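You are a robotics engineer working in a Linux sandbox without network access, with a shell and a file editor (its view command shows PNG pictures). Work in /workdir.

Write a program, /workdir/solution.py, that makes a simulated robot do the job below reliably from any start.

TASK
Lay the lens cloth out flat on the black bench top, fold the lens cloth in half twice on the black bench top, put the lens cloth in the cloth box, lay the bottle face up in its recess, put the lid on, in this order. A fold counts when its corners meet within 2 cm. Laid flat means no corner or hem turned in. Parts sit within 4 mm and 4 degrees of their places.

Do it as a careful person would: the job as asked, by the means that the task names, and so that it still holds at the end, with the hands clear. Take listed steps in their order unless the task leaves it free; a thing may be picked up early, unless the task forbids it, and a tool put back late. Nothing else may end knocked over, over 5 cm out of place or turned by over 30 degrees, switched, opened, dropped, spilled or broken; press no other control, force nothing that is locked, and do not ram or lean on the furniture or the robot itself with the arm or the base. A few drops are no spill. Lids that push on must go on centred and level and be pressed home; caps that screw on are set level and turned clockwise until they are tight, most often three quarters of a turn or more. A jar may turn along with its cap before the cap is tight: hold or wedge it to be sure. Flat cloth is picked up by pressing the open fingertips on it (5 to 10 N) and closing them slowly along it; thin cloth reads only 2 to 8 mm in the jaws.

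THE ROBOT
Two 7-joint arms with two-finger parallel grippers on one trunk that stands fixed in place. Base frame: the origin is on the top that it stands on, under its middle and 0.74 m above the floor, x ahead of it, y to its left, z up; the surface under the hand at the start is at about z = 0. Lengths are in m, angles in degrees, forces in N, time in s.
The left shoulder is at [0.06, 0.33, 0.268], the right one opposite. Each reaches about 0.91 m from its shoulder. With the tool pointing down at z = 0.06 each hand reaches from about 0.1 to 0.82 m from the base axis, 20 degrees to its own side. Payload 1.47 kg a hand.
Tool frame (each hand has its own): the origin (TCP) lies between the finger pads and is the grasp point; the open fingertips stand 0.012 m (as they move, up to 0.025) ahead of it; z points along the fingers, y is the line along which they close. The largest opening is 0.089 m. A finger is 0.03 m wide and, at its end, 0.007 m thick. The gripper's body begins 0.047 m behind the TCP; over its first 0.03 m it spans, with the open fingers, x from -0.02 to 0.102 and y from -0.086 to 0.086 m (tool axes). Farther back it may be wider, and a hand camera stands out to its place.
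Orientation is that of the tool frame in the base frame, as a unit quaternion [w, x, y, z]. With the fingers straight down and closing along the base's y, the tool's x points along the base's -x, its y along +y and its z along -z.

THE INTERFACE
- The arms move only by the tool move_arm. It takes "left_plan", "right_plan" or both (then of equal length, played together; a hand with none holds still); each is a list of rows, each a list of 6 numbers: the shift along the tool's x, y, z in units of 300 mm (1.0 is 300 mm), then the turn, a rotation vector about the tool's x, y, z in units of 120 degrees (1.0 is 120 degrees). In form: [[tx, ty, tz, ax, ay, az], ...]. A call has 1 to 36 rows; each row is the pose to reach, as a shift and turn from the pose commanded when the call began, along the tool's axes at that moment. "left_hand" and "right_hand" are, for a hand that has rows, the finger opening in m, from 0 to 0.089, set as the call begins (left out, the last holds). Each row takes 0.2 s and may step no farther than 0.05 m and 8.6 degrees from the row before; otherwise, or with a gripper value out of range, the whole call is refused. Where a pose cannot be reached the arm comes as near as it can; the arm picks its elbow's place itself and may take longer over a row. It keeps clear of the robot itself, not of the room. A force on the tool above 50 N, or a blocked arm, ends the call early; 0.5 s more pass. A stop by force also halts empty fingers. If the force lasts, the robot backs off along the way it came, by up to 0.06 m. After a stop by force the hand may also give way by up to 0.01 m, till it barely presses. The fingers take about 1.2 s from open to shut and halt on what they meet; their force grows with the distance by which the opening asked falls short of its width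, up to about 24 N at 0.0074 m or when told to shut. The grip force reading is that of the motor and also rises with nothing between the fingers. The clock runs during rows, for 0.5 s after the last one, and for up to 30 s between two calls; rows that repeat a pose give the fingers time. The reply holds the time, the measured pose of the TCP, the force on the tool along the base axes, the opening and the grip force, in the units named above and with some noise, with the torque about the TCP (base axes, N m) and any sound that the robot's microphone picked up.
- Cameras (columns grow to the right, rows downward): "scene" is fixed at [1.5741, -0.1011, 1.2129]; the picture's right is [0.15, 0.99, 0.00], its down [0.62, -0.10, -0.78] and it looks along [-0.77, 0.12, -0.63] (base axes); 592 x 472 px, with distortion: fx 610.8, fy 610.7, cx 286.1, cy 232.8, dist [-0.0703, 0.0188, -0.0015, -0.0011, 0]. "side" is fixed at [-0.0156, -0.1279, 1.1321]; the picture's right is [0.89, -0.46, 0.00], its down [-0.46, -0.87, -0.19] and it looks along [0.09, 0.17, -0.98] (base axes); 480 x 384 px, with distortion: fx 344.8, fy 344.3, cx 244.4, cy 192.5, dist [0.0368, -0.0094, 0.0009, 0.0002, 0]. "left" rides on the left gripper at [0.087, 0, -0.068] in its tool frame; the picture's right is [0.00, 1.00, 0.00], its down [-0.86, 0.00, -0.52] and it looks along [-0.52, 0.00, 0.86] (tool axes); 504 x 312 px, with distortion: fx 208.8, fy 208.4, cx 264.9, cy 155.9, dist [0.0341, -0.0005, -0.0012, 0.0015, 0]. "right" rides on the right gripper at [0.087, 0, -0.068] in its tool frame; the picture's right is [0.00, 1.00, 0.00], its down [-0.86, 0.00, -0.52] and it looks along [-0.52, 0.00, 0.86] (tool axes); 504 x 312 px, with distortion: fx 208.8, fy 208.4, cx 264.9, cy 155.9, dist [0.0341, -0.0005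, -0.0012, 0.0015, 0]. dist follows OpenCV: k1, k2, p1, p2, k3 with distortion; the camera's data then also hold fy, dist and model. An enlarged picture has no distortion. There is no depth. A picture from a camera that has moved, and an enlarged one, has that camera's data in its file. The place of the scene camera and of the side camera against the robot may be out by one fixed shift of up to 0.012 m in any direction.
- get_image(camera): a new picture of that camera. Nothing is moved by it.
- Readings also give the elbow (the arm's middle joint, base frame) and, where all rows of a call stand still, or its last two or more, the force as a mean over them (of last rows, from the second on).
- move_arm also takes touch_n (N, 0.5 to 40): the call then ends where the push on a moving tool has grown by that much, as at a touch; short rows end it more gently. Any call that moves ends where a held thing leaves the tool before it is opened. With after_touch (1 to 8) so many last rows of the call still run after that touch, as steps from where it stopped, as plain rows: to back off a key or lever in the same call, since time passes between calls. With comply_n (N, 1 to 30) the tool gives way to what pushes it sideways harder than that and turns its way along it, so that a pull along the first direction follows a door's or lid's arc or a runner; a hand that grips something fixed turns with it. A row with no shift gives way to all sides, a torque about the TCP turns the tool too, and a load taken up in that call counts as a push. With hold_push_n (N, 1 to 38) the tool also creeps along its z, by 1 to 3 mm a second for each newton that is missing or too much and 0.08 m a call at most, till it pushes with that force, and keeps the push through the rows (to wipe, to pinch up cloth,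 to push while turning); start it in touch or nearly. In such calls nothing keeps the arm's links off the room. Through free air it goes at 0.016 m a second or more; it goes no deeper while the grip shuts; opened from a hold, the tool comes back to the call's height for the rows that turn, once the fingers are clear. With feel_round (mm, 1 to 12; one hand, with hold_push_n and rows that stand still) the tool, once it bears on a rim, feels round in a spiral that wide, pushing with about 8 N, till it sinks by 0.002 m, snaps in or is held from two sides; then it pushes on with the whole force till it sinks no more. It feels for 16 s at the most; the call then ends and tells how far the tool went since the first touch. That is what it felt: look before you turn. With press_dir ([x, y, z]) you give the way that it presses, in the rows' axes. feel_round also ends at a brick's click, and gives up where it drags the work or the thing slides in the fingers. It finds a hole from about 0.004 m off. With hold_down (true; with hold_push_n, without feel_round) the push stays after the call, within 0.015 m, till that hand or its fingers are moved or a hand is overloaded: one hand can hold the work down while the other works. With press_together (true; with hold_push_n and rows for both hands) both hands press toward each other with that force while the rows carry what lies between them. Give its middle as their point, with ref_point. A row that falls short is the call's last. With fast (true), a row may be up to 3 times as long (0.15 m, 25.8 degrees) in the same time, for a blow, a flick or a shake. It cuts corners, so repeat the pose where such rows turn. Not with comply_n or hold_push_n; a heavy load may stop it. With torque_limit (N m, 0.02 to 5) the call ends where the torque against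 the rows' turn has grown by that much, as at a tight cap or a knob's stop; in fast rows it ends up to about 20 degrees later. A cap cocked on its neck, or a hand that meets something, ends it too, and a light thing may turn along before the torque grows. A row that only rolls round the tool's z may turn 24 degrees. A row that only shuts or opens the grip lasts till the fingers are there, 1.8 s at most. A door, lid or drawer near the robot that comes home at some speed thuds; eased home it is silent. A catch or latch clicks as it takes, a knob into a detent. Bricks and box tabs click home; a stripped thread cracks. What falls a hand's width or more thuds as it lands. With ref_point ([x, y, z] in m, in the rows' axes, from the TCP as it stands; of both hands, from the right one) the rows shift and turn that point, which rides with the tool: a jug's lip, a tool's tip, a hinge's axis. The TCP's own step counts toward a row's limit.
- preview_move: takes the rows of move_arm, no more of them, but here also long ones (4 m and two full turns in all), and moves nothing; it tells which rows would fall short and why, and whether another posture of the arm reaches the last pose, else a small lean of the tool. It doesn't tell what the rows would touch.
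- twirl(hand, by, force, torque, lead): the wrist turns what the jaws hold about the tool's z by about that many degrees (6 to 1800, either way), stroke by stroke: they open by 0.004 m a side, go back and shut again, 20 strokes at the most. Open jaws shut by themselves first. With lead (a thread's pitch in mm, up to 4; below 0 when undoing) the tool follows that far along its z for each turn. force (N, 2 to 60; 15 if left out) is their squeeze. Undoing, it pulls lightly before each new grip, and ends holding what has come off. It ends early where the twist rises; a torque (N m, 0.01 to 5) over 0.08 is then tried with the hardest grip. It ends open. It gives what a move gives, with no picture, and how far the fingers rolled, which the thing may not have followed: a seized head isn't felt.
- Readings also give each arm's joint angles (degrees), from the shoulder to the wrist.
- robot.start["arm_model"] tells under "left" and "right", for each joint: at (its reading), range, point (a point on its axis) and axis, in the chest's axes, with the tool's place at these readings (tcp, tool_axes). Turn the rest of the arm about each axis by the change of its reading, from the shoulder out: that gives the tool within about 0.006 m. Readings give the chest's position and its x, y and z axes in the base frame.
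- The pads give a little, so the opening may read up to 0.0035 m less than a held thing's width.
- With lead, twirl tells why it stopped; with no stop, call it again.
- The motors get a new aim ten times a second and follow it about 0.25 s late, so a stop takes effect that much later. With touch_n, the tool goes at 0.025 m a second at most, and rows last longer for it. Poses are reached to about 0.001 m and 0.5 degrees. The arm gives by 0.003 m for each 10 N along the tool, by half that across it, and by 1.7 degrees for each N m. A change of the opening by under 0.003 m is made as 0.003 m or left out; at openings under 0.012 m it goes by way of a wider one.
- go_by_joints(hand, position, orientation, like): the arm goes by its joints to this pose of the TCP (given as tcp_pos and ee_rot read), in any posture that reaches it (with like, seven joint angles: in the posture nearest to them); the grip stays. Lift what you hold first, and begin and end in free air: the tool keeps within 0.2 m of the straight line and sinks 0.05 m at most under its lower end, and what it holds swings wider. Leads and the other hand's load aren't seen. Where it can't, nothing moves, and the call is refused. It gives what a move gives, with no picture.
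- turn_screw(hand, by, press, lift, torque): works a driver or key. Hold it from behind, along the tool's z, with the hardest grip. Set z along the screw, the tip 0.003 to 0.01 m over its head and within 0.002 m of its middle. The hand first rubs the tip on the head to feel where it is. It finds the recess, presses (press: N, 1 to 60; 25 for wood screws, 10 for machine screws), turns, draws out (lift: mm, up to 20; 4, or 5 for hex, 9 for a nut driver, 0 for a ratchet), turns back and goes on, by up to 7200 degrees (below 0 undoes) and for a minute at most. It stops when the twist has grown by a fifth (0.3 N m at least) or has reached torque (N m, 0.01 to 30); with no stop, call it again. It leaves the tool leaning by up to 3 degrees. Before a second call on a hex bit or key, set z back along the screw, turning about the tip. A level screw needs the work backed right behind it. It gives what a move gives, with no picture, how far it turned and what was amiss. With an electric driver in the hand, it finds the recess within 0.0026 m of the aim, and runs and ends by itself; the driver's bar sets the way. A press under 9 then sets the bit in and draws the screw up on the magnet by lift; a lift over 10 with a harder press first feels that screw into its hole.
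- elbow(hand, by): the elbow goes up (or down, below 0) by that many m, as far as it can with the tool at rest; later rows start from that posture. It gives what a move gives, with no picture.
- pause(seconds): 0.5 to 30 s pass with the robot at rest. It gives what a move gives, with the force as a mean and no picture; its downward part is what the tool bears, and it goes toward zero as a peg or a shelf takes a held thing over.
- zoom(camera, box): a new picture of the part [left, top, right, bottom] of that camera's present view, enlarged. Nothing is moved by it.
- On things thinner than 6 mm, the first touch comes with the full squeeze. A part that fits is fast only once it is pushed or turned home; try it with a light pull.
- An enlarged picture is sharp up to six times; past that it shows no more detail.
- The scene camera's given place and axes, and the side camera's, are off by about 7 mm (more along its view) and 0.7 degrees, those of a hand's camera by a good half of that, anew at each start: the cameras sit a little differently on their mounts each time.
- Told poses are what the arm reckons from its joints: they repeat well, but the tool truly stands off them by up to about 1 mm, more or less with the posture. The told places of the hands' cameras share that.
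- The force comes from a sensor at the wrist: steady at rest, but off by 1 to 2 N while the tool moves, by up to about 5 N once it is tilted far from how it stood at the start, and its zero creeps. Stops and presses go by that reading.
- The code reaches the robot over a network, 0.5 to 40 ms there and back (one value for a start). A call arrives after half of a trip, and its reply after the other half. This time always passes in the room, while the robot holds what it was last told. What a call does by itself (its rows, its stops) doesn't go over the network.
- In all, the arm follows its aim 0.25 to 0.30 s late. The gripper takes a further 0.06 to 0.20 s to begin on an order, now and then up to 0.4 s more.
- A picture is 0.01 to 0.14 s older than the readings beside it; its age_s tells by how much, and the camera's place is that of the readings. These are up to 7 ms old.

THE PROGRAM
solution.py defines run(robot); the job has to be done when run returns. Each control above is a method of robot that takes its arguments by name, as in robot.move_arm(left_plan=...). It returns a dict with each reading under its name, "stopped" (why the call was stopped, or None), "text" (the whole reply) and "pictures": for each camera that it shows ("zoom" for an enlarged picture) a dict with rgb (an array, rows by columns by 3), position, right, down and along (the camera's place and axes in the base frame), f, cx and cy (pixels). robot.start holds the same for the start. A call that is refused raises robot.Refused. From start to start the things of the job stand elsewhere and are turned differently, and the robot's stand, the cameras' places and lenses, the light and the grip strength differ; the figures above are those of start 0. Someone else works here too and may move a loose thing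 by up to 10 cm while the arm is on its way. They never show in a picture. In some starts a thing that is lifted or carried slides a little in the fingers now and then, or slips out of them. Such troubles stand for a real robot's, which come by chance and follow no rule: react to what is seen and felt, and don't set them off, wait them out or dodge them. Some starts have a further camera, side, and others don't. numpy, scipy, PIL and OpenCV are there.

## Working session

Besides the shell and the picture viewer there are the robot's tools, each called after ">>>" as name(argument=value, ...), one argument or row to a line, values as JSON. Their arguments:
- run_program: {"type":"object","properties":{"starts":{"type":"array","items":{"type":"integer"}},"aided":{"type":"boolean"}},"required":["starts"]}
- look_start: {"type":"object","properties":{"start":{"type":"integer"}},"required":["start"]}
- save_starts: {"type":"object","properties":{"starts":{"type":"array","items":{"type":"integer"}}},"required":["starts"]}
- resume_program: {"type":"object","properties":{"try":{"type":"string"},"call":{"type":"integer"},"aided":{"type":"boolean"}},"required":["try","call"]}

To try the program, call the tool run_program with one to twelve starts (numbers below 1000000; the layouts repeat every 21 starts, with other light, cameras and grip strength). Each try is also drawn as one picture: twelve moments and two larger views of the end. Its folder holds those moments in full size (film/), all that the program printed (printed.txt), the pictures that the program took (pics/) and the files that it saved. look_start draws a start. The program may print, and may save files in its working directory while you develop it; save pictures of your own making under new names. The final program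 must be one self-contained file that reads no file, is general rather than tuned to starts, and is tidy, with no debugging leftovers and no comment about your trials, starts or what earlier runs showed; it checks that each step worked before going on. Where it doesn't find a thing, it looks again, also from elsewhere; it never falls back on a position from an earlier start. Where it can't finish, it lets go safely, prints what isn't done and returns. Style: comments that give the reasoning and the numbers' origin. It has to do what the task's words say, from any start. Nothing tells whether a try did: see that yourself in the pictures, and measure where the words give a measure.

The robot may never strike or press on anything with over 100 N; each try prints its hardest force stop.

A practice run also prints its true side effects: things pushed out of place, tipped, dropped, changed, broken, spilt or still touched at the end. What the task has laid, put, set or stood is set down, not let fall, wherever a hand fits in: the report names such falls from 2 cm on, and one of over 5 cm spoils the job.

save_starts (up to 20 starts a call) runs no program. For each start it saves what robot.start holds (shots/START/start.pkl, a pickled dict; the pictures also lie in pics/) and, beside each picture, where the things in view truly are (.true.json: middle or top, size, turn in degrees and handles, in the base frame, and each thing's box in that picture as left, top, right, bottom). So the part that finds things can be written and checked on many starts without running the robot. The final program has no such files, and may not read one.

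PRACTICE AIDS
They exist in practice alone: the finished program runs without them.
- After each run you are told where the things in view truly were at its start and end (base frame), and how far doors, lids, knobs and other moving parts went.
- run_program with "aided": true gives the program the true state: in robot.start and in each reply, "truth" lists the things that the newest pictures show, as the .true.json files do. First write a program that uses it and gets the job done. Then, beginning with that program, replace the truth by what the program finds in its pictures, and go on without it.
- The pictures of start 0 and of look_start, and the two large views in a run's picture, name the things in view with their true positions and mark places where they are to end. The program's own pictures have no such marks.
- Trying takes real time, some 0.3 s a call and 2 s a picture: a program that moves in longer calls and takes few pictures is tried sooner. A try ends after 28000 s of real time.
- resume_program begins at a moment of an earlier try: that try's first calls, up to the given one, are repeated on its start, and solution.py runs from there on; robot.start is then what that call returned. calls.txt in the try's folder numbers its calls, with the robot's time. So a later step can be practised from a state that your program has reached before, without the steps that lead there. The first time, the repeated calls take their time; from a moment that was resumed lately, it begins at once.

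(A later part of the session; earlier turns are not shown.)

```bash
cd /workdir; cat src/40_cloth.py; cat src/50_rigid.py
```

```text
# -------------------------------------------------------------------- cloth
CLOTH = 0.315  # the length of a hem


class Outline:
    """The cloth's outline on the bench, anticlockwise, with a point for each millimetre.
    Folds inside it hardly show, so all judgements go by the outline alone."""

    def __init__(self, view, z=0.002):
        patches = view.patches(is_yellow, z, 0.0006)
        if not patches:
            raise Trouble("the cloth is not in view")
        self.area, edge, true = patches[0]
        ring = view.on_plane(edge, z)
        if cv2.contourArea(ring.astype(np.float32), True) < 0:
            ring, true = ring[::-1], true[::-1]
        ring = gaussian_filter1d(ring, 1, axis=0, mode="wrap")
        way = np.r_[0, np.cumsum(np.linalg.norm(np.roll(ring, -1, axis=0) - ring, axis=1))][:-1]
        marks = np.arange(0, way[-1], 0.001)
        self.points = np.c_[np.interp(marks, way, ring[:, 0]), np.interp(marks, way, ring[:, 1])]
        self.true = np.interp(marks, way, true) > 0.5
        self.middle = (self.points.min(axis=0) + self.points.max(axis=0)) / 2
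        self.share = self.area / CLOTH ** 2

    def bends(self, reach=25):
        """For each point the inner angle and its bisector, judged over so many mm to each side."""
        back, on = (np.roll(self.points, k, axis=0) - self.points for k in (reach, -reach))
        onward = np.degrees(np.arctan2(on[:, 1], on[:, 0]))
        angles = (np.degrees(np.arctan2(back[:, 1], back[:, 0])) - onward) % 360
        return angles, wrap(onward + angles / 2)

    def tip(self, index):
        angles, inward = self.bends()
        return Tip(self.points[index], inward[index], angles[index])

    def nearest(self, xy):
        return self.points[np.argmin(np.linalg.norm(self.points - xy, axis=1))]

    def farthest(self, direction, near):
        """The tip that reaches farthest that way within 4 cm of near; on a plain edge, the nearest point."""
        away = np.linalg.norm(self.points - near, axis=1)
        return self.tip(int(np.argmax(self.points @ towards(direction) - 0.25 * away - (away > 0.04) - ~self.true)))

    def tips(self, widest=135):
        """The outline's tips, in order."""
        angles = self.bends()[0]
        sharpest = minimum_filter1d(angles, 61, mode="wrap")
        return [self.tip(i) for i in np.flatnonzero((angles == sharpest) & (angles < widest) & self.true)]

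    def fit(self, length, width):
        """How well the outline fits a piece of about that size. Old creases shorten the cloth and skew it
        a little, so each of the four sides is fitted by itself, starting from the best rectangle."""
        middle, (a, b), yaw = cv2.minAreaRect(self.points.astype(np.float32))
        on_bench = self.true & (self.points[:, 0] < BENCH_FRONT - 0.004)
        if (~on_bench).sum() > 100:  # a part hangs over the edge
            middle = (self.points[:, 0].min() + width / 2, middle[1])
        edge = self.points[on_bench if on_bench.sum() > 100 else slice(None)][::3]
        frame = least_squares(lambda f: outside(edge, f, length, width), np.r_[middle, yaw + 90 * (a < b)],
                              loss="soft_l1", f_scale=0.003, x_scale=[.001, .001, .5]).x
        rectangle = corners_of(frame, length, width)

        def misses(corners):
            return np.max([(a - edge) @ left_of(unit(b - a)) for a, b in zip(corners, np.roll(corners, -1, axis=0))], axis=0)

        corners = least_squares(lambda x: np.r_[misses(x.reshape(4, 2)), 0.3 * (x - rectangle.ravel())], rectangle.ravel(),
                                loss="cauchy", f_scale=0.002, x_scale=0.001).x.reshape(4, 2)
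        sides = np.linalg.norm(corners - np.roll(corners, -1, axis=0), axis=1)
        return Fit(frame, corners, np.abs(misses(corners)).max(), np.array([dist(self.nearest(c), c) for c in corners]),
                   sides - [length, width, length, width])


Tip = namedtuple("Tip", "xy inward angle")
# stray: how far the outline leaves the sides; gaps: how far it stays from each corner; excess: by how much each side is too long
Fit = namedtuple("Fit", "frame corners stray gaps excess")


# ------------------------------------------------------------- rigid things
Grip = namedtuple("Grip", "take held put")  # the poses for closing, for the thing upright in the fingers, and for its goal


class Porter:
    """Finds and carries the box's lid and the bottle."""

    def __init__(self, arms, eyes):
        self.arms, self.eyes = arms, eyes
        self.things = arms.things

    def at_box(self, frame):
        return BOX in self.things and outside(frame[None, :2], self.things[BOX], *BOX.size[:2])[0] < 0.02

    def locate(self, thing, hand):
        """Measures where the thing now stands. If that hand does not find it, the other one searches."""
        guess = self.things.get(thing)
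        lift = thing.seat[2] if guess is not None and self.at_box(guess) else 0.0
        for searcher in (hand, other(hand)):
            self.arms.park(other(searcher))
            try:
                seen = self.eyes.find(searcher, thing, guess, lift)
                self.things[thing] = seen.frame
                return seen
            except Trouble as trouble:
                print(f"{searcher} hand: {trouble}")
        raise Trouble(f"the {thing.name} was not found")

    def grips(self, hand, thing, seen, goal, floor):
        """Ways to take the thing and put it down at the goal, either way round, the best first. The hand
        leans as little as will do, and about the line of closing, so that the pads stay flat on the thing;
        leaning away from the camera lets that see what is held. Only in a tight place does it also close
        askew, which rolls the thing a little."""
        arms, frame = self.arms, seen.frame
        arm = arms.arm[hand]

        def roomy(q):
            return arms.suits(hand, q) and arms.suits(hand, raised(q, q[2] + 0.025))

        leans = sorted(range(-42, 34, 3), key=lambda degrees: max(-degrees, 3 * degrees))
        for roll, lean in product((0, 6, -6, 12, -12, 18, -18), leans):
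            grips = []
            for turn, flip in product(thing.turns, (0, 180)):
                yaw = arm.yaw_near(frame, frame[2] + turn)
                held = pose(frame[:2], 0, yaw, lean * towards(yaw))
                held[2] = touch_height(held, thing.thickness) + thing.tips_at
                put = raised(moved(held, frame, goal + [0, 0, flip]), held[2] + floor)
                put[3] = arm.yaw_near(put, put[3])
                held[2] += seen.lift
                grips.append(Grip(held + np.r_[0, 0, 0, 0, roll * towards(yaw + 90)], held, put))
            for grip in sorted(grips, key=lambda g: 2 * abs(g.put[3] - g.held[3]) + abs(g.held[3] - arm.heading(frame))):
                if roomy(grip.take) and roomy(grip.put):
                    yield grip

    def holds(self, hand, thing):
        return self.arms.rehearsing or abs(self.arms.opening(hand) - thing.thickness) < 0.004

    def pick_up(self, hand, thing, q, spare):
        """Closes the fingers on the thing, coming down with that much to spare between them."""
        arms = self.arms
        arms.hop(hand, arms.arm[hand].eased(raised(q, max(0.12, q[2] + 0.05))))
        arms.move({hand: raised(q, q[2] + 0.045)}, grip=thing.thickness + spare, rest=4)
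        if arms.move({hand: [raised(q, q[2] + 0.025), q]}, touch_n=6):
            raise Trouble(f"the fingers met something above the {thing.name}")
        arms.grip([hand], 0.0)
        if not self.holds(hand, thing):
            raise Slip(f"the {thing.name} is not in the fingers")

    def swing(self, hand, thing, goal):
        """Takes the held thing to the goal pose, at that pose's height. Beside the arm's column it goes
        round that, and it is turned mostly where it is the farthest from it."""
        arm = self.arms.arm[hand]
        pivot = np.r_[arm.shoulder[:2], 0]

        def to_front(q):
            excess = arm.heading(q) - np.clip(arm.heading(q), -45, 45)
            return [moved(q, pivot, pivot - [0, 0, turn]) for turn in np.linspace(0, excess, 1 + int(abs(excess) / 10 + 0.99))]

        out, back = to_front(raised(self.arms.at(hand), goal[2])), to_front(goal)[::-1]
        first, last = out[-1], back[0]
        turn = arm.yaw_near(last, last[3]) - first[3]
        for t in np.linspace(0, 1, 3 + int(abs(turn) / 12))[1:-1]:
            share = t ** 2 if arm.radius(last) > arm.radius(first) else 1 - (1 - t) ** 2
            out.append(moved(first, np.r_[first[:2], 0], np.r_[first[:2] + t * (last - first)[:2], turn * share]))
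        self.arms.move({hand: out + back}, step=0.03, exact=thing is LID)
        self.arms.elbow_up(hand)
        if not self.holds(hand, thing):
            raise Slip(f"the {thing.name} has slipped")

    def lower(self, hand, q):
        """Lowers the held thing until it stands. Returns how far above q that is."""
        self.arms.move({hand: raised(q, q[2] + 0.02)}, exact=True, step=0.02)
        self.arms.move({hand: raised(q, q[2] - 0.006)}, exact=True, touch_n=5)
        return self.arms.at(hand)[2] - q[2]

    def seat(self, hand, thing, q):
        """Lowers the thing into its seat, which has some 3 mm of play. If it comes to stand high,
        on a rim, the hand tries 4 mm to each side, and stays where it got the lowest."""
        heights = {}
        for along, across in sorted(product((0, 0.004, -0.004), repeat=2), key=lambda step: np.hypot(*step)):
            offset = tuple(along * towards(q[3]) + across * towards(q[3] + 90))
            heights[offset] = self.lower(hand, shifted(q, offset))
            print("high", round(heights[offset], 4))
            if heights[offset] < thing.seated_within:
                return
            self.arms.rise([hand], q[2] + 0.02, exact=True)
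        self.lower(hand, shifted(q, min(heights, key=heights.get)))

    def release(self, hand, thing, spare):
        self.arms.grip([hand], thing.thickness + spare)
        self.arms.move({hand: raised(self.arms.at(hand), self.arms.at(hand)[2] + 0.02)})
        self.arms.rise([hand], 0.135)

    def _transfer(self, hand, thing, grip, from_box, to_box):
        arms = self.arms
        upright = touch_height(grip.held, thing.thickness) + thing.tips_at  # the TCP's height with the thing on the bench
        height = max(upright + (BOX.top + 0.01 if from_box or to_box else 0.045), grip.held[2] + 0.015)
        self.pick_up(hand, thing, grip.take, thing.spare_in_box if from_box else 0.03)
        self.swing(hand, thing, raised(grip.put, height))
        if to_box:
            self.seat(hand, thing, grip.put)
        else:
            self.lower(hand, grip.put)
        if to_box and thing is LID:
            arms.grip([hand], 0.0, rest=4, hold_push_n=15, press_dir=list(arms.frame(hand)[1].inv().apply([0, 0, -1])))
        self.release(hand, thing, thing.spare_in_box if to_box else 0.012)

    def carry(self, hand, thing, seen, goals):
        """Takes the thing to the first of the goals for which all moves are free."""
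        arms = self.arms
        arms.park(other(hand))
        from_box, to_box = self.at_box(seen.frame), self.at_box(goals[0])
        seen = seen._replace(lift=seen.lift if from_box or seen.lift > 0.004 else 0.0)
        worked_on = {t: self.things.pop(t) for t in [thing] + [BOX] * int(from_box or to_box)}
        try:
            for goal in goals:
                for grip in islice(self.grips(hand, thing, seen, goal, thing.seat[2] * to_box), 8):
                    if arms.can(self._transfer, hand, thing, grip, from_box, to_box):
                        try:
                            self._transfer(hand, thing, grip, from_box, to_box)
                        finally:
                            worked_on[thing] = np.r_[arms.at(hand)[:2], goal[2]]
                            self._empty(hand, thing)
                        return
            raise Trouble(f"the {hand} hand has no free way with the {thing.name}")
        finally:
            self.things.update(worked_on)

    def _empty(self, hand, thing):
        """After a mishap: sets down what the hand still holds, right where it is, and clears the hand away."""
        arms = self.arms
        if arms.now[hand + "_grip_force"] > 5:
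            if self.holds(hand, thing):
                arms.move({hand: raised(arms.at(hand), TIPS_DOWN)}, touch_n=5)
            self.release(hand, thing, thing.spare_in_box)
        arms.rise([hand], 0.135)

    def shift(self, thing, goals):
        """Has the nearer hand put the thing on the bench, unless it is there already."""
        for _ in range(4):
            try:
                seen = self.locate(thing, self._nearer_hand(thing))
                if seen.lift < 0.004 and any(dist(seen.frame[:2], goal[:2]) < 0.02 and abs(wrap(seen.frame[2] - goal[2], 180)) < 10
                                             for goal in goals):
                    return
                return self.carry(self._nearer_hand(thing), thing, seen, goals)
            except Trouble as trouble:
                print(f"moving the {thing.name}: {trouble}")
        raise Trouble(f"the {thing.name} could not be moved")

    def _nearer_hand(self, thing):
        return "left" if self.things[thing][1] > 0 or self.at_box(self.things[thing]) else "right"

    def install(self, thing, middle, off=(0, 0, 0)):
        """Puts the thing on its seat at the box. Only the left hand reaches that from every start, so the
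        thing first goes to the middle of the bench; there it also gets its turn."""
        along, turn, floor = thing.seat
        for _ in range(6):
            try:
                self.shift(thing, self._free_spots(thing, np.r_[middle, self.things[BOX][2] + turn]))
                box = self.locate(BOX, "left").frame
                goal = np.r_[box[:2] + along * towards(box[2]), box[2] + turn] + off
                self.carry("left", thing, self.locate(thing, "left"), [goal])
                seen = self.locate(thing, "left")
                print("seated", seen.frame - goal, seen.lift - floor)
                if seen.lift - floor < thing.seated_within and dist(seen.frame[:2], goal[:2]) < 0.012:
                    return
                print(f"the {thing.name} is not in its seat")
            except Trouble as trouble:
                print(f"placing the {thing.name}: {trouble}")
        raise Trouble(f"the {thing.name} would not go into its seat")

    def _free_spots(self, thing, wanted):
        spots = [wanted + [x, y, 0] for y in (0, -0.04, 0.04, -0.1, 0.1) for x in (0, -0.04)]
        return [spot for spot in spots if all(apart(spot, thing.size, frame, t.size) > 0.03
                                              for t, frame in self.things.items() if t is not thing)] or [wanted]
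```

```bash
cd /workdir; cat src/60_job.py
```

```text
# ---------------------------------------------------------------------- job
EMPTY = 0.001      # shut jaws read less than this only with nothing between them

OUT = 0.08         # a cloth that is drawn back over the bench's edge is first left so far out, away from the arms' columns

# How far inside a tip the fingers close, and from what opening. A small bite gets a single
# layer most often, a larger one holds more surely.
BITES = ((0.016, 0.04), (0.022, 0.05), (0.025, 0.07), (0.035, 0.06))


class Job:
    def __init__(self, robot):
        self.arms = Arms(robot)
        self.eyes = Eyes(self.arms)
        self.porter = Porter(self.arms, self.eyes)
        self.things = self.arms.things
        self.place = None

    # ------------------------------------------------------------ getting ready
    def survey(self):
        arms, eyes = self.arms, self.eyes
        for hand, thing in (("left", BOX), ("right", LID)):
            self.park()
            self.things[thing] = eyes.calibrate(hand, thing, eyes.find(hand, thing).frame)
        self.porter.locate(BOTTLE, "right")
        # The flat cloth goes at the bench's front edge, clear of the box, and as nearly between
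        # the shoulders as that allows, because both hands must work close to them.
        box_edge = corners_of(self.things[BOX], *BOX.size[:2])[:, 1].min()
        self.place = np.array([BENCH_FRONT - CLOTH / 2 - 0.01, min(0.04, box_edge - CLOTH / 2 - 0.04)])

    @property
    def lane(self):
        """The y along which the folded cloth lies: there both hands can clamp it at the bench's edge."""
        return min(-0.06, self.place[1] + 0.03)

    def make_room(self):
        """Moves the bottle and the lid out of the cloth's way, if they are in it."""
        left, right = self.place[1] + CLOTH / 2 + 0.07, min(self.place[1] - CLOTH / 2 - 0.07, self.lane - 0.17)
        zone = (np.array([self.place[0] + 0.02, (left + right) / 2, 0]), (CLOTH + 0.11, left - right))
        lid_aside = np.array([0.385, right - LID.width / 2 - 0.01, 0])
        lid_goes = apart(self.things[LID], LID.size, *zone) < 0
        taken = [zone] + [(lid_aside, np.add(LID.size, 0.02))] * int(lid_goes)
        bottle = self.things[BOTTLE]
        if any(apart(bottle, BOTTLE.size, *area) < 0 for area in taken):
            # The room that is left lies round the right column; the bench ends 0.955 right of the box.
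            arm, taken = self.arms.arm["right"], taken + [(self.things[LID], LID.size)]
            spots = [np.r_[arm.shoulder[:2] + radius * towards(heading), heading + askew] for radius in (0.16, 0.19, 0.22)
                     for heading in range(-90, 91, 10) for askew in (0, bottle[2] - arm.heading(bottle))]
            spots = [spot for spot in spots if spot[1] > self.things[BOX][1] - 0.88
                     and all(apart(spot, BOTTLE.size, *area) > 0.01 for area in taken)]
            self.porter.shift(BOTTLE, sorted(spots, key=lambda spot: dist(spot[:2], bottle[:2])))
        if lid_goes:
            self.porter.shift(LID, [lid_aside])

    # ------------------------------------------------------------ handling cloth
    def holds(self, *hands):
        return self.arms.rehearsing or all(EMPTY < self.arms.opening(h) < 0.012 for h in hands)

    def see_cloth(self, hand, xy=None, height=0.44):
        """The outline of the whole cloth, seen from above."""
        for place in [self.place if xy is None else xy] + SEARCH[hand]:
            try:
                for _ in range(3):
                    outline = Outline(self.eyes.look(hand, np.array(place), height, 0.25, 0))
                    if outline.true.mean() > 0.97 or dist(outline.middle, place) < 0.03:
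                        return outline
                    place = outline.middle
            except Trouble as trouble:
                print(f"looking for the cloth: {trouble}")
        raise Trouble("the cloth is not to be seen")

    def _closing_yaw(self, hand, xy, inward):
        """Closing along inward, with the cloth towards the other hand's side if the wrist allows."""
        yaw = inward + 90 * SIDE[hand]
        return yaw if abs(wrap(yaw - self.arms.arm[hand].heading(xy))) < 125 else yaw + 180

    def pinch(self, spots, opening):
        """Presses the open fingertips on the cloth ({hand: (xy, yaw)}), closes them slowly, and lifts
        a little. Returns whether all hands hold."""
        arms = self.arms
        poses = {h: arms.grasp_pose(h, xy, yaw) for h, (xy, yaw) in spots.items()}
        hands = list(poses)
        arms.move({h: [raised(q, 0.09), raised(q, 0.04)] for h, q in poses.items()}, grip=opening)
        arms.move({h: raised(q, 0.02) for h, q in poses.items()}, exact=True, touch_n=4)
        arms.grip(hands, opening, rest=2, hold_push_n=8)
        for narrower in (0.03, 0.014, 0.0):
            self._squeeze(hands, narrower, hold_push_n=8)
        # A finger that drags on the bare bench spends part of the squeeze; a second try gets it all.
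        weak = [h for h in hands if arms.now[h + "_grip_force"] < 12 and self.holds(h)]
        if weak:
            self._squeeze(weak, 0.009)
            self._squeeze(weak, 0.0)
        try:
            arms.rise(hands, 0.05)
        except Slip:
            return False
        return self.holds(*hands)

    def _squeeze(self, hands, opening, **options):
        try:
            self.arms.grip(hands, opening, **options)
        except Slip:  # cloth that bunches up between the fingers is taken for a loss
            self.arms.grip(hands, opening, **options)

    def take(self, hand, tip, bites=BITES):
        """Pinches the cloth at that tip. Returns the tip as it was last seen."""
        for bite, opening in bites:
            yaw = self._closing_yaw(hand, tip.xy, tip.inward)
            view = self.eyes.look(hand, tip.xy, 0.21, 0.09, yaw)
            if not self.arms.rehearsing:
                closer = Outline(view).farthest(tip.inward + 180, tip.xy)
                if dist(closer.xy, tip.xy) > 0.041:
                    raise Trouble("the cloth has moved")
                tip = closer if abs(wrap(closer.inward - tip.inward)) < 25 else closer._replace(inward=tip.inward)
            xy = tip.xy + bite * towards(tip.inward)
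            if self.pinch({hand: (xy, self._closing_yaw(hand, xy, tip.inward))}, opening):
                return tip
            self.let_go(hand)
        raise Trouble("the cloth could not be pinched")

    def let_go(self, *hands):
        self.arms.grip(hands, 0.04)
        self.arms.rise(hands, 0.12, fast=True)

    def wipe_off(self, ways):
        """Lets go and strokes the pinched fold out, each hand along its bearing."""
        arms = self.arms
        arms.grip(list(ways), 0.03)
        strokes = {}
        for h in ways:
            stroke = [arms.arm[h].eased(shifted(arms.at(h), t * towards(ways[h]))) for t in np.linspace(0, 0.035, 4)]
            strokes[h] = [raised(q, touch_height(q, 0.03) + 0.003) for q in stroke]
        arms.move(strokes)
        arms.rise(list(ways), 0.12, fast=True)

    def stretch(self, pair, first, last):
        """Parts the hands (pair(half span) gives their poses) until the cloth pulls, which it does all at
        once. Returns half the span at which it was last slack."""
        arms = self.arms
        forces = []
        for half in np.arange(first, last, 0.005):
            poses = pair(half)
            arms.move(poses, rest=2)
            if arms.rehearsing:
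                continue
            between = unit(poses["left"][:3] - poses["right"][:3])
            forces.append(np.subtract(arms.now["right_mean force"], arms.now["left_mean force"]) @ between / 2)
            if forces[-1] - forces[0] > 0.9:
                break
        if not self.holds(*HANDS):
            raise Slip("the cloth has slipped")
        return half - 0.005

    # ------------------------------------------------------------ laying it flat
    def pinchable(self, hand, xy):
        """Whether that hand can get its fingers down there, clear of the other things."""
        if xy[0] > BENCH_FRONT or self.arms.arm[other(hand)].radius(xy) < 0.22:
            return False
        if any(outside(xy[None], frame, *thing.size[:2])[0] < 0.038 for thing, frame in self.things.items()):
            return False
        return 0.17 < self.arms.arm[hand].radius(xy) < 0.70 and np.hypot(*xy) > 0.14

    def first_hold(self, outline, preferred):
        """Takes the cloth by its most outstanding tip. Returns the hand that has it."""
        choices = [(dist(tip.xy, outline.middle) - 0.001 * tip.angle - 0.1 * abs(self.arms.arm[h].radius(tip.xy) - 0.4)
                    + 0.05 * (h == preferred), h, tip)
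                   for tip in outline.tips(170) for h in HANDS if self.pinchable(h, tip.xy + 0.02 * towards(tip.inward))]
        for _, hand, tip in sorted(choices, key=lambda choice: -choice[0]):
            try:
                self.arms.park(other(hand))
                self.take(hand, tip)
                return hand
            except Trouble as trouble:
                print(f"taking the cloth: {trouble}")
                self.recover()
        raise Trouble("no tip of the cloth is in reach")

    def trail(self, hand):
        """Lets the cloth hang from the hand and trails it down on the bench, so that what hung lowest,
        which is a corner, becomes its tail. Returns the outline and the tail's index in it."""
        arms, y, side = self.arms, self.place[1], SIDE[hand]
        way = [pose((0.37, y + side * out), z) for out, z in ((-0.14, 0.47), (0.08, 0.32), (0.24, 0.17), (0.34, 0.095))]
        arms.move({hand: [raised(arms.at(hand), 0.12), raised(way[0], 0.25)]})
        arms.move({hand: way[0]}, step=0.016, rest=3)  # slowly, or it leaves the bench swinging
        arms.move({hand: way[1:]})
        if not self.holds(hand):
            raise Slip("the cloth has slipped")
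        outline = Outline(self.eyes.look(other(hand), np.array([0.36, y - side * 0.03]), 0.38, 0.25, 0))
        return outline, int(np.argmax(np.linalg.norm(outline.points - arms.at(hand)[:2], axis=1)))

    def unfurl(self, outline):
        """From any state to one with a free hem. One hand gets a corner, the other a point on a hem near
        the opposite corner. The cloth hangs folded along the line between them; as that misses the
        diagonal, the larger part juts out with two neighbouring corners when it is laid down."""
        arms = self.arms
        keeper = "right" if self.place[1] > -0.04 else "left"  # it will end the farther from its column
        hand = self.first_hold(outline, other(keeper))
        for trails in range(4):
            outline, tail = self.trail(hand)
            axis = outline.points[tail] - arms.at(hand)[:2]
            print("trail", hand, round(np.linalg.norm(axis), 3))
            # only from a corner does the cloth trail much longer than a hem
            if hand == keeper and (np.linalg.norm(axis) > 0.35 or trails > 1):
                break
            self.take(other(hand), outline.tip(tail))
            self.let_go(hand)
            arms.park(hand)
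            hand = other(hand)
        beside = (tail + np.r_[-80:-55, 55:80]) % len(outline.points)
        sideways = np.abs((outline.points[beside] - outline.points[tail]) @ left_of(unit(axis)))
        self.take(other(hand), outline.tip(beside[np.argmax(sideways)]), bites=BITES[1:])
        apex = 35 * SIDE[hand]
        middle = self.place - [0.055, 0.03 * (hand == "left")]

        def pair(half, ahead=0.22, z=0.32):
            return {h: pose(middle + ahead * towards(apex) + half * towards(apex + 90 * SIDE[h]), z, apex) for h in HANDS}

        arms.move({h: [raised(arms.at(h), 0.14), pair(0.13)[h]] for h in HANDS})
        half = self.stretch(pair, 0.13, 0.21)
        print("diagonal", round(2 * half, 3))
        arms.move({h: [pair(half, ahead, z)[h] for ahead, z in ((0.25, 0.29), (0.19, 0.24), (0.02, 0.07), (0, 0.04))] for h in HANDS})
        self.let_go(*HANDS)

    def hems(self, outline):
        """The hems to lift the cloth by, the best first, each as ({hand: corner}, way). The cloth keeps the
        same face up, or the pinched corners would be left turned over: so it is laid towards the robot
        (way -1) or away from it (way 1) as it lies beyond the hem or before it."""
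        nearly_flat = outline.share > 0.88
        if nearly_flat:
            frame, _, gaps = outline.fit(CLOTH, CLOTH)
            tips = [Tip(outline.nearest(corner), bearing(frame[:2] - corner), 90 + 1000 * gap)
                    for corner, gap in zip(corners_of(frame, CLOTH, CLOTH), gaps)]
        else:
            tips = [tip for tip in outline.tips(130) if tip.angle > 50]
        flaws = [abs(tip.angle - 90) for tip in tips]
        choices = []
        for (i, left), (k, right) in permutations(enumerate(tips), 2):
            ahead = wrap(bearing(left.xy - right.xy) - 90)
            corners = {"left": left, "right": right}
            if not (0.22 + 0.03 * (not nearly_flat) < dist(left.xy, right.xy) < 0.335 and abs(ahead) < 115
                    and all(self.pinchable(h, tip.xy + 0.02 * towards(tip.inward)) for h, tip in corners.items())):
                continue
            cramped = sum(max(0, 0.22 - self.arms.arm[h].radius(tip.xy)) for h, tip in corners.items())
            for way in (1, -1):
                askew = [abs(wrap(tip.inward - ahead + SIDE[h] * (90 + 45 * way))) for h, tip in corners.items()]
                # laid away from the robot, the free corners do not pass over the bench's edge and keep their flaws
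                kept = 15 + 0.7 * nearly_flat * (sum(flaws) - flaws[i] - flaws[k]) if way == 1 else 0
                if max(askew) < 32:
                    choices.append((flaws[i] + flaws[k] + kept + 0.3 * sum(askew) + 0.05 * abs(ahead) + 400 * cramped, corners, way))
        return [choice[1:] for choice in sorted(choices, key=lambda choice: choice[0])]

    def spread(self, corners, way):
        """Lifts the cloth by two corners so that it hangs open, and lays it down."""
        arms = self.arms
        yaws = {}
        self.park()
        for hand in sorted(HANDS, key=lambda h: corners[h].xy[0]):
            inward = self.take(hand, corners[hand]).inward
            yaws[hand] = arms.at(hand)[3] + wrap(-SIDE[hand] * (90 + 45 * way) - inward)
        x, y = self.place

        def pair(half, ahead=0.05, z=0.345):
            # close to the shoulders the wrists lean forward, side by side
            lean = np.clip((0.06 - ahead) * 700 * z, 0, 42)
            return {h: pose((x + ahead, y + half * SIDE[h]), z, yaws[h], (lean, 0)) for h in HANDS}

        def go(*stops, **options):
            arms.move({h: [pair(half, *stop)[h] for stop in stops] for h in HANDS}, **options)

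        # the hem swings round its middle, so that the hands keep their distance
        askew = bearing(arms.at("left")[:2] - arms.at("right")[:2]) - 90
        halfway = {h: (raised(arms.at(h), 0.09) + pair(0.12, 0.04, 0.2)[h]) / 2 for h in HANDS}
        middle = (halfway["left"][:2] + halfway["right"][:2]) / 2
        arms.move({h: [raised(arms.at(h), 0.09), np.r_[middle + 0.13 * towards(askew / 2 + 90 * SIDE[h]), halfway[h][2:]],
                       pair(0.12, 0.04, 0.2)[h], pair(0.115)[h]] for h in HANDS})
        half = self.stretch(pair, 0.115, 0.155)
        if way == 1:
            # The lower hem touches down at the square's other side. From there the hands come down at
            # 45 degrees, so the cloth is laid without sliding, and at the end they draw it just taut.
            go((-0.175, 0.335), step=0.025, rest=4)
            go((-0.15, 0.305), (0.10, 0.05), (0.125, 0.032), step=0.035)
        else:
            # The cloth is let down before the bench and drawn up over its edge, which turns out what is turned under.
            go((0.215, 0.345), step=0.025, rest=3)
            go((0.215, 0.13), (0.15, 0.07), (-0.02, 0.045), (OUT - 0.135, 0.032), step=0.03)
        outward = {h: SIDE[h] * (90 - 45 * way) for h in HANDS}
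        if arms.can(self.wipe_off, outward):
            self.wipe_off(outward)
        else:
            self.let_go(*HANDS)

    def press(self, hand, q, opening, force):
        """Sets the fingertips on the cloth at q and presses."""
        arms, z = self.arms, touch_height(q, opening)
        if dist(arms.at(hand)[:2], q[:2]) > 0.05:
            arms.hop(hand, arms.arm[hand].eased(raised(q, 0.12)))
        arms.move({hand: [raised(q, 0.06), raised(q, z + 0.02)]}, grip=opening, rest=4)
        arms.move({hand: raised(q, z - 0.006)}, exact=True, touch_n=2)
        arms.grip([hand], opening, rest=1, hold_push_n=force)

    def slide(self, hand, xy, by):
        """Draws the cloth over the bench, under fingertips that press on it at xy."""
        arms = self.arms
        end = arms.grasp_pose(hand, xy + by, bearing(by) + 180)
        self.press(hand, shifted(end, np.negative(by)), 0.07, 4)
        arms.move({hand: shifted(arms.at(hand), by)}, step=0.008, exact=True, hold_push_n=4)
        arms.rise([hand], 0.12)

    def splay(self, hand, corner, inward):
        """Smooths out the crease that a pinch has left in a corner: the shut fingers press on it and open."""
        for depth, opening in ((0.04, 0.07), (0.025, 0.05)):
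            xy = corner + depth * towards(inward)
            self.press(hand, self.arms.grasp_pose(hand, xy, self._closing_yaw(hand, xy, inward)), 0.0, 5)
            self.arms.grip([hand], opening, hold_push_n=5)
            self.arms.rise([hand], 0.06)
        self.arms.rise([hand], 0.12)

    def recover(self):
        """Sets down whatever cloth the hands hold, and clears them away."""
        arms = self.arms
        holding = [h for h in HANDS if arms.opening(h) < 0.012]
        if holding and max(arms.at(h)[2] for h in holding) > 0.07:
            arms.rise(holding, 0.12)
            arms.move({h: [pose(self.place + [0, 0.12 * SIDE[h]], z) for z in (max(arms.at(h)[2], 0.12), 0.06)] for h in holding})
        if holding:
            arms.grip(holding, 0.04)
        arms.rise(HANDS, 0.12)
        self.park()

    def park(self):
        try:
            self.arms.park("right", "left")
        except Trouble:
            self.arms.park("left", "right")

    def smooth(self, frame, gaps):
        """Splays the corners that fall a little short. Returns whether there were any."""
        done = False
        for corner, gap in zip(corners_of(frame, CLOTH, CLOTH), gaps):
            if 0.007 < gap < 0.032 and corner[0] < BENCH_FRONT + 0.005:
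                for hand in HANDS[::1 if corner[1] > frame[1] else -1]:
                    self.arms.park(other(hand))
                    if self.arms.can(self.splay, hand, corner, bearing(frame[:2] - corner)):
                        self.splay(hand, corner, bearing(frame[:2] - corner))
                        done = True
                        break
        return done

    def draw_in(self, outline):
        """Draws a cloth that hangs over the bench's edge back on to it."""
        across = np.abs(outline.points[:, 1] - outline.middle[1]) < 0.04
        near = np.array([outline.points[across, 0].min(), outline.middle[1]])
        back = np.clip(near[0] - self.place[0] + CLOTH / 2, 0.01, 0.12)
        hand = "left" if near[1] < 0 else "right"
        self.arms.park(other(hand))
        self.slide(hand, near + [0.05, 0], np.array([-back, 0]))

    def flatten(self):
        """Works until the cloth lies flat. Returns its frame."""
        spreads, smoothed = 0, 0
        for _ in range(24):
            try:
                self.arms.park("left")
                outline = self.see_cloth("right")
                frame, stray, gaps = outline.fit(CLOTH, CLOTH)
                print(f"share {outline.share:.2f} stray {stray:.3f} {(gaps*1000).round()}")
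                overhangs = outline.points[:, 0].max() > BENCH_FRONT - 0.002
                if stray < 0.008 and gaps.max() < 0.010 and not overhangs:
                    return frame
                if stray < 0.025 and smoothed < 2 - overhangs and self.smooth(frame, gaps):
                    smoothed += 1
                elif overhangs:
                    self.draw_in(outline)
                else:
                    smoothed = 0
                    self.park()
                    hems = self.hems(outline) if outline.share > 0.4 and (spreads < 4 or outline.share > 0.85) else []
                    hem = next((hem for hem in hems if self.arms.can(self.spread, *hem)), None)
                    if hem:
                        spreads += 1
                        print("way", hem[1], int(wrap(bearing(hem[0]["left"].xy - hem[0]["right"].xy) - 90)))
                        self.spread(*hem)
                    else:
                        spreads = 0
                        self.unfurl(outline)
            except Trouble as trouble:
                print(f"laying the cloth flat: {trouble}")
                self.recover()
        raise Trouble("the cloth would not lie flat")
```

```bash
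cd /workdir; cat src/70_fold.py; cat dev/devlog.py; cat dev/full.py
```

```text
# ------------------------------------------------------------------ folding
HALF = CLOTH / 2
BOX_FLOOR = 0.004
COMPARTMENT = 0.038  # how far along the box the middle of the cloth's compartment lies
OVERHANG = 0.032     # so much of the folded cloth juts over the bench's edge to be taken by its faces
ASKEW = 55           # the fingers come at a corner by so many degrees from the side: only so can they lie level
BITE = OVERHANG - 0.004
INSET = {"left": 0.016, "right": 0.025}  # how far from the cloth's side the fingertips reach in


def clamp_pose(hand, point, slope, yaw=0.0, opening=0.0):
    """The pose of a hand that holds a front corner of the cloth, which rises into the jaws by slope
    degrees. The point is that corner of the lower fingertip which lies deepest under the cloth."""
    side = SIDE[hand]
    upright = rotation(pose((0, 0), 0, side * (ASKEW - 90), 90 * towards(side * ASKEW)))
    rot = Rot.from_euler("yz", [-slope, yaw], degrees=True) * upright
    length = TIPS_DOWN - 0.055 + np.sqrt(0.055 ** 2 - (opening / 2 - 0.0085) ** 2)  # the fingers swing on links
    return pose_of(point - rot.apply([-0.015, -side * opening / 2, length]), rot)


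class Folder(Job):
    """A pinch from above gets the top layer only. So once the cloth is folded, it is slid over the
    bench's edge, and all layers are clamped there by their faces."""

    def at_edge(self, hand, y, stops, opening, **options):
        """Moves the lower fingertip through these stops (beyond the bench's edge, above its top)."""
        way = [clamp_pose(hand, np.array([BENCH_FRONT + out, y, z]), 10, 0, opening) for out, z in stops]
        if dist(self.arms.at(hand)[:3], way[0][:3]) > 0.12:
            self.arms.hop(hand, self.arms.arm[hand].eased(raised(way[0], 0.11)))
        self.arms.move({hand: way}, grip=opening, exact=True, **options)

    def shelf(self, y):
        """Sets the left hand's lower finger before the edge, so that the loose corners slide on to it and do not droop."""
        self.at_edge("left", y, [(0.02, 0.03)], 0.04, rest=3)
        self.at_edge("left", y, [(0.015, -0.005), (0.003, -0.005)], 0.04, step=0.02)

    def scoop(self, y):
        """Brings the right hand's lower finger up under the drooping edge of the cloth."""
        self.at_edge("right", y, [(0.045, 0.02)], 0.07, rest=2)
        self.at_edge("right", y, [(0.045, -0.04), (0.005, -0.04)], 0.07, step=0.025)
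        self.at_edge("right", y, [(0.005, -0.028), (0.012, -0.012), (0.012, 0.002), (0.004, 0.002)], 0.07, step=0.01)

    def clamp(self, hand, y, layers):
        """Closes the upper finger down on the lower one, in steps, so that the lower one stays put."""
        for opening in (0.055, 0.04, 0.03, 0.016, 0.0):
            if opening < self.arms.opening(hand) + 0.002:
                self.at_edge(hand, y, [(0.004, 0.002)], opening, rest=1 if opening else 3)
        print("clamp", hand, self.arms.opening(hand))
        # each layer adds 1.4 mm to the reading
        if self.arms.opening(hand) < 0.0014 * (layers - 0.5) and not self.arms.rehearsing:
            raise Trouble("not all layers are in the fingers")

    def unclamp(self, hands, outward):
        arms = self.arms
        arms.grip(hands, 0.016)
        arms.move({h: [shifted(raised(arms.at(h), arms.at(h)[2] + up), out * outward) for out, up in ((0.035, 0.02), (0.035, 0.08))]
                   for h in hands}, step=0.015)

    def first_fold(self, frame):
        """Pinches both ends of the middle line and lifts it, so that the halves hang side by side with
        their hems level, and lays them down together."""
        arms = self.arms
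        line = wrap(frame[2], 90)
        spots = {h: (frame[:2] + (HALF - 0.02) * SIDE[h] * towards(line), line) for h in HANDS}
        self.park()
        for h in ("right", "left"):
            arms.hop(h, raised(arms.grasp_pose(h, *spots[h]), 0.12))
        if not self.pinch(spots, 0.04):
            raise Slip("the cloth could not be pinched")
        half = dist(arms.at("left")[:2], arms.at("right")[:2]) / 2

        def pair(along, z):
            return {h: pose((BENCH_FRONT - 0.012 - HALF + half * SIDE[h], self.lane - along), z) for h in HANDS}

        arms.rise(HANDS, HALF + 0.04, step=0.02)
        arms.move(pair(-HALF / 2 - 0.05, HALF + 0.03), step=0.02, rest=3)
        course = [(-HALF / 2 - 0.015, HALF - 0.01), (HALF / 2 - 0.075, 0.05), (HALF / 2 - 0.015, 0.034)]
        arms.move({h: [pair(along, z)[h] for along, z in course] for h in HANDS}, step=0.025)
        arms.grip(HANDS, 0.03)
        arms.rise(HANDS, 0.14)

    def second_fold(self, frame):
        """Clamps the front end, trails the cloth on to the bench so that its other end lies at the front,
        and lays the held end on that."""
        arms = self.arms
        hems, _, _, crease = corners_of(np.r_[frame[:2], wrap(frame[2], 180)], CLOTH, HALF)
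        lane = hems[1] - HALF / 2
        self.park()
        self.shelf(hems[1] - INSET["left"])
        # pressed next to the crease, both layers move as one
        self.press("right", pose(crease + [-0.045, 0.042], 0), 0.06, 4)
        arms.move({"right": shifted(arms.at("right"), [BENCH_FRONT + OVERHANG - hems[0], 0])}, step=0.005, exact=True, hold_push_n=4)
        arms.rise(["right"], 0.12)
        self.clamp("left", hems[1] - INSET["left"], 2)
        self.scoop(hems[1] - HALF + INSET["right"])
        self.clamp("right", hems[1] - HALF + INSET["right"], 2)

        def go(*stops, y=lane, yaw=0.0, **options):
            arms.move({h: [clamp_pose(h, np.r_[(x, y) + (HALF / 2 - INSET[h]) * towards(yaw + 90 * SIDE[h]), z], slope, yaw)
                           for x, z, slope in stops] for h in HANDS}, exact=True, **options)

        edge, hang = BENCH_FRONT, CLOTH - BITE
        go((edge - 0.005, 0.04, 35), (edge - 0.03, 0.1, 60), (edge - 0.05, 0.18, 80), (edge - 0.03, hang + 0.03, 90), step=0.025)
        go((edge + 0.02, hang + 0.02, 90), step=0.015, rest=2)
        go((edge + 0.02, hang - 0.02, 90), (edge - 0.10, 0.19, 90), (edge - 0.205, 0.16, 80), step=0.025, rest=1)
        points = Outline(self.eyes.snap("right", np.array([edge - 0.07, lane, 0]), 0.12)).points
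        end = points[(np.abs(points[:, 1] - lane) < 0.055) & (points[:, 0] > points[:, 0].max() - 0.03)]
        slope, x = np.polyfit(end[:, 1] - lane, end[:, 0], 1)
        sides = points[np.abs(points[:, 0] - x + 0.04) < 0.01, 1]
        y, yaw = (sides.min() + sides.max()) / 2, -np.degrees(np.arctan(slope))
        print("end", np.array([x, y, yaw, np.ptp(sides)]))
        go((x - 0.13, 0.125, 80), (x - 0.055, 0.05, 50), (x - BITE - 0.004, 0.02, 40), y=y, yaw=yaw, step=0.02)
        self.unclamp(HANDS, towards(yaw))

    def stow(self, frame):
        """Clamps the four loose corners, so that the folded cloth hangs by its diagonal, and trails it into the box."""
        arms = self.arms
        box = self.porter.locate(BOX, "left").frame
        self.park()
        y = max(corners_of(frame, HALF, HALF), key=sum)[1]
        self.shelf(y - INSET["left"])
        # Folded twice it is stiff enough to be pushed by its back, which keeps the layers together.
        q = pose((frame[0] - HALF / 2 - 0.035, frame[1]), 0.04, 0)
        arms.hop("right", raised(q, 0.12))
        arms.move({"right": raised(q, 0.03)}, grip=0.08, rest=2)
        arms.move({"right": raised(q, 0.005)}, exact=True, touch_n=3)
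        q = raised(arms.at("right"), arms.at("right")[2] + 0.001)
        arms.move({"right": [q, np.r_[BENCH_FRONT + OVERHANG - HALF - 0.005, q[1:]]]}, step=0.008, exact=True)
        self.clamp("left", y - INSET["left"], 4)
        back = shifted(arms.at("right"), [-0.01, 0])
        arms.move({"right": [back, raised(back, 0.12)]})
        arms.park("right")
        corner, diagonal = np.array([BENCH_FRONT + OVERHANG, y]), HALF * np.sqrt(2)
        hang = diagonal - 0.03
        middle, way = box[:2] + COMPARTMENT * towards(box[2]) - 0.007 * towards(box[2] + 90), box[2] + 45

        def over(along, z, tilt=0.0):
            return tip_pose(middle + along * towards(way), z + BOX_FLOOR, way - 90, tilt * towards(way))

        arms.move({"left": [tip_pose(corner - back * towards(45), z, ASKEW - 90, tilt * towards(ASKEW))
                            for back, z, tilt in ((0.04, 0.04, 55), (0.09, 0.12, 20), (0.14, hang + 0.02, 0), (0.14, hang + 0.08, 0))]}, step=0.02)
        arms.move({"left": over(-0.06, hang + 0.08)}, step=0.02, rest=2)
        del self.things[BOX]
        try:
            arms.move({"left": over(-0.115, hang + 0.015)}, step=0.015, rest=1)
            arms.move({"left": [over(-0.10, hang - 0.01), over(0.03, 0.06, 15), over(diagonal / 2 - 0.04, 0.025, 20)]}, step=0.015)
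            arms.grip(["left"], 0.016)
            arms.move({"left": [over(diagonal / 2 - 0.03, z, 20) for z in (0.06, 0.12)]}, step=0.015)
        finally:
            self.things[BOX] = box

    def check_fold(self, outline, length, width):
        """The frame of a well folded cloth of that size. Layers that miss each other make the outline
        too large, and corners that are turned in leave a gap."""
        frame, stray, gaps = outline.fit(length, width)
        print("fold", frame, round(stray, 4), gaps, np.array(sorted(cv2.minAreaRect(outline.points.astype(np.float32))[1])))
        if stray > 0.02 or gaps.max() > 0.03:
            raise Trouble("the fold is not neat")
        return frame

    def see_fold(self, length):
        self.arms.park("left")
        return self.check_fold(self.see_cloth("right", (BENCH_FRONT - 0.015 - length / 2, self.lane), 0.36), length, HALF)

    def see_stowed(self):
        box = self.things[BOX]
        view = self.eyes.look("left", box[:2] + COMPARTMENT * towards(box[2]), 0.36, 0.16, box[2])
        frame = self.check_fold(Outline(view, BOX_FLOOR + 0.006), HALF, HALF)
        print("stowed", frame[:2] - box[:2])

    def pack_cloth(self):
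        for _ in range(2):
            try:
                self.first_fold(self.flatten())
                self.second_fold(self.see_fold(CLOTH))
                self.stow(self.see_fold(HALF))
                return self.see_stowed()
            except Trouble as trouble:
                print(f"folding the cloth: {trouble}")
                self.recover()
        raise Trouble("the cloth would not fold")

    def pack_bottle(self):
        self.porter.install(BOTTLE, self.place)
        del self.things[BOTTLE]

    def close_box(self):
        self.porter.install(LID, self.place - [0, 0.02])
# ---- development only
import time, pickle, builtins
np.set_printoptions(precision=3, suppress=True, linewidth=200)
_log=open('log.txt','w',buffering=1)
def log(*a): builtins.print(*a,file=_log)
class Spy:
    def __init__(s,robot):
        s._r=robot; s.start=dict(robot.start); s.Refused=robot.Refused; s.t0=time.time(); s.n=0; s.truth={}; s.k=0; s.t=0
        if 'arm_model' not in s.start:
            s.start['arm_model']=ARM_MODEL
        s._truth(s.start)
    def _truth(s,r):
        for t in r.get('truth') or []:
            if 'centre' in t: s.truth[t['name']]=t
    def __getattr__(s,name):
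        def call(**kw):
            r=getattr(s._r,name)(**kw); s.n+=1; s._truth(r); s.t=r.get('time',s.t)
            hs=[h for h in HANDS if h+'_plan' in kw or kw.get('hand')==h]
            log('[#%d %.0fs real %.0f] %s'%(s.n,s.t,time.time()-s.t0,name),{k:(len(v) if k.endswith('plan') else v) for k,v in kw.items() if k not in('position','orientation','like','hand')})
            if name!='preview_move':
              for h in hs:
                w,x,y,z=r[h+'_ee_rot']
                log('    ',h,pose_of(r[h+'_tcp_pos'],Rot.from_quat([x,y,z,w])),'F',r[h+'_force'],'w',r[h+'_gripper_width'],r[h+'_grip_force'],'j',[int(x) for x in r[h+'_joint angles']])
            extra=[l for l in r['text'].split('\n') if not l.startswith(('time:','left_','right_','chest','left joints allow','right joints allow','stops so far','hardest press'))]
            if extra and hs: log('   !!',extra)
            if name=='zoom': s.keep(kw['camera'],r['pictures']['zoom'])
            return r
        return call
    def cloth(s):
        t=s.truth.get('lens cloth')
        if t: log('   cloth',t['own_corners'],t['lies_open'],'top',t['top_z'])
        return t
    def keep(s,name,pic,marks=(),z=0.):
        t=s.cloth(); im=pic['rgb'].copy()
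        if t:
            for i,u in enumerate(project(pic,t['own_corners'])):
                if np.abs(u).max()<3000:
                    cv2.putText(im,str(i),(int(u[0])+3,int(u[1])),0,0.6,(255,0,0),2); cv2.circle(im,(int(u[0]),int(u[1])),2,(255,0,0),-1)
        for m in marks:
            u=project(pic,[m[0],m[1],z]); cv2.circle(im,(int(u[0]),int(u[1])),5,(0,0,255),2)
        s.k=s.n
        cv2.imwrite('s%03d_%s.png'%(s.k,name),im[:,:,::-1])
        pickle.dump((pic,dict(s.truth)),open('s%03d_%s.pkl'%(s.k,name),'wb'))
ARM_MODEL= {'left': {'at': [69.17, -42.2, -40.83, 129.87, -26.18, 85.11, -141.07], 'range': [[-175.0, 175.0], [-116.0, 118.0], [-175.0, 175.0], [-3.0, 181.0], [-175.0, 175.0], [-95.0, 178.0], [-175.0, 175.0]], 'point': [[0.06, 0.33, 0.0], [0.06, 0.33, 0.0], [-0.01, 0.514, 0.2171], [0.0326, 0.4987, 0.2438], [0.3241, 0.3071, 0.284], [0.3241, 0.3071, 0.284], [0.3833, 0.2593, 0.1871]], 'axis': [[0.0, 0.0, -1.0], [0.9347, 0.3555, 0.0], [0.2388, -0.6278, -0.7408], [0.535, 0.7217, -0.4392], [-0.7751, 0.6262, 0.0848], [0.6285, 0.7778, 0.0004], [-0.0006, -0.0001, 1.0]], 'slides': [False, False, False, False, False, False, False], 'tcp': [0.3833, 0.2593, 0.0373], 'tool_axes': [[-1.0, 0.0002, -0.0006], [0.0002, 1.0, 0.0001], [0.0006, 0.0001, -1.0]]}, 'right': {'at': [50.14, -17.7, -12.27, 114.66, -3.75, 82.61, -141.08], 'range': [[-175.0, 175.0], [-116.0, 118.0], [-175.0, 175.0], [-3.0, 181.0], [-175.0, 175.0], [-95.0, 178.0], [-175.0, 175.0]], 'point': [[0.06, -0.33, 0.0], [0.06, -0.33, 0.0], [0.0029, -0.3984, 0.2792], [0.0428, -0.368, 0.2948], [0.318, -0.1524, 0.3278], [0.318, -0.1524, 0.3278], [0.3772, -0.1046, 0.2308]], 'axis': [[0.0, 0.0, 1.0], [-0.7676, 0.641, 0.0], [-0.1948, -0.2333, 0.9527], [-0.6202, 0.7817, 0.0646], [0.7718, 0.6229, -0.1276], [-0.6281,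 0.7781, -0.0003], [0.001, 0.0004, -1.0]], 'slides': [False, False, False, False, False, False, False], 'tcp': [0.3774, -0.1045, 0.081], 'tool_axes': [[-1.0, 0.0002, -0.001], [0.0002, 1.0, 0.0004], [0.001, 0.0004, -1.0]]}}

def project(pic,X):
    d=(np.asarray(X,float)-pic['position'])@np.array([pic['right'],pic['down'],pic['along']]).T
    z=np.maximum(d[...,2],1e-6)
    return np.stack([pic['cx']+pic['f']*d[...,0]/z,pic['cy']+pic['f']*d[...,1]/z],-1)
def run(robot):
    try: main(Spy(robot))
    except Exception as e:
        import traceback; log(traceback.format_exc()); builtins.print('EXC',repr(e)[:100])
def print(*a):
    log('PRINT',*a); builtins.print(*a,end=' | ')
def save(J): pickle.dump((J.eyes.error,J.eyes.cast,(J.things[BOX],J.things[LID],J.things[BOTTLE],J.place)),open('err.pkl','wb'))
def resume(r):
    J=Folder(r); e,c,t=STATE
    J.eyes.error={k:np.array(v) for k,v in e.items()}; J.eyes.cast={k:np.array(v) for k,v in c.items()}
    J.things[BOX],J.things[LID],J.things[BOTTLE],J.place=[np.array(x) for x in t]; save(J)
    return J
def watch(J,names):
    r=J.arms.robot
    for n in names:
        def w(n=n,f=getattr(J,n)):
            def g(*a,**k):
                log('BEGIN',n,r.n); builtins.print('%s#%d'%(n,r.n),end=' '); return f(*a,**k)
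            return g
        setattr(J,n,w())
    f0=J.see_cloth
    def see(*a,**k):
        o=f0(*a,**k); t=r.truth.get('lens cloth')
        if t: log('STATE',r.n,t['lies_open']); builtins.print('[#%d open %s]'%(r.n,t['lies_open']),end=' ')
        return o
    J.see_cloth=see
def TC(r): return np.array(r.truth['lens cloth']['own_corners'])
def side(r,p,rad=0.14,tag=None):
    pic=r.start['pictures']['scene'] if 'scene' in r.start['pictures'] else r.get_image(camera='scene')['pictures']['scene']
    u=project(pic,p); d=pic['f']*rad/dist(pic['position'],p)
    r.zoom(camera='scene',box=[int(u[0]-d),int(u[1]-d),int(u[0]+d),int(u[1]+d)])
def stack(r,tag):
    c=TC(r); print(tag,'#%d'%r.n,(c*1000).round().astype(int).tolist(),'top',r.truth['lens cloth']['top_z'])
def instrument(J):
    r=J.arms.robot
    watch(J,['unfurl','spread','first_fold','second_fold','stow','pack_bottle','close_box'])
    f0=J.check_fold
    def chk(*a):
        if 'lens cloth' in r.truth:
            c=TC(r); D=np.linalg.norm(c[:,None]-c[None],axis=2)
            m=np.sort(D,axis=1)[:,1].max() if a[1]>0.2 else D.max()
            print('TRUE miss %.3f'%m); log(c)
        return f0(*a)
    J.check_fold=chk
def main(r):
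    J=Folder(r); J.survey(); save(J); instrument(J)
    J.make_room(); save(J)
    J.pack_cloth(); J.pack_bottle(); J.close_box(); J.park()
    print('DONE',r.n,r.t)
```

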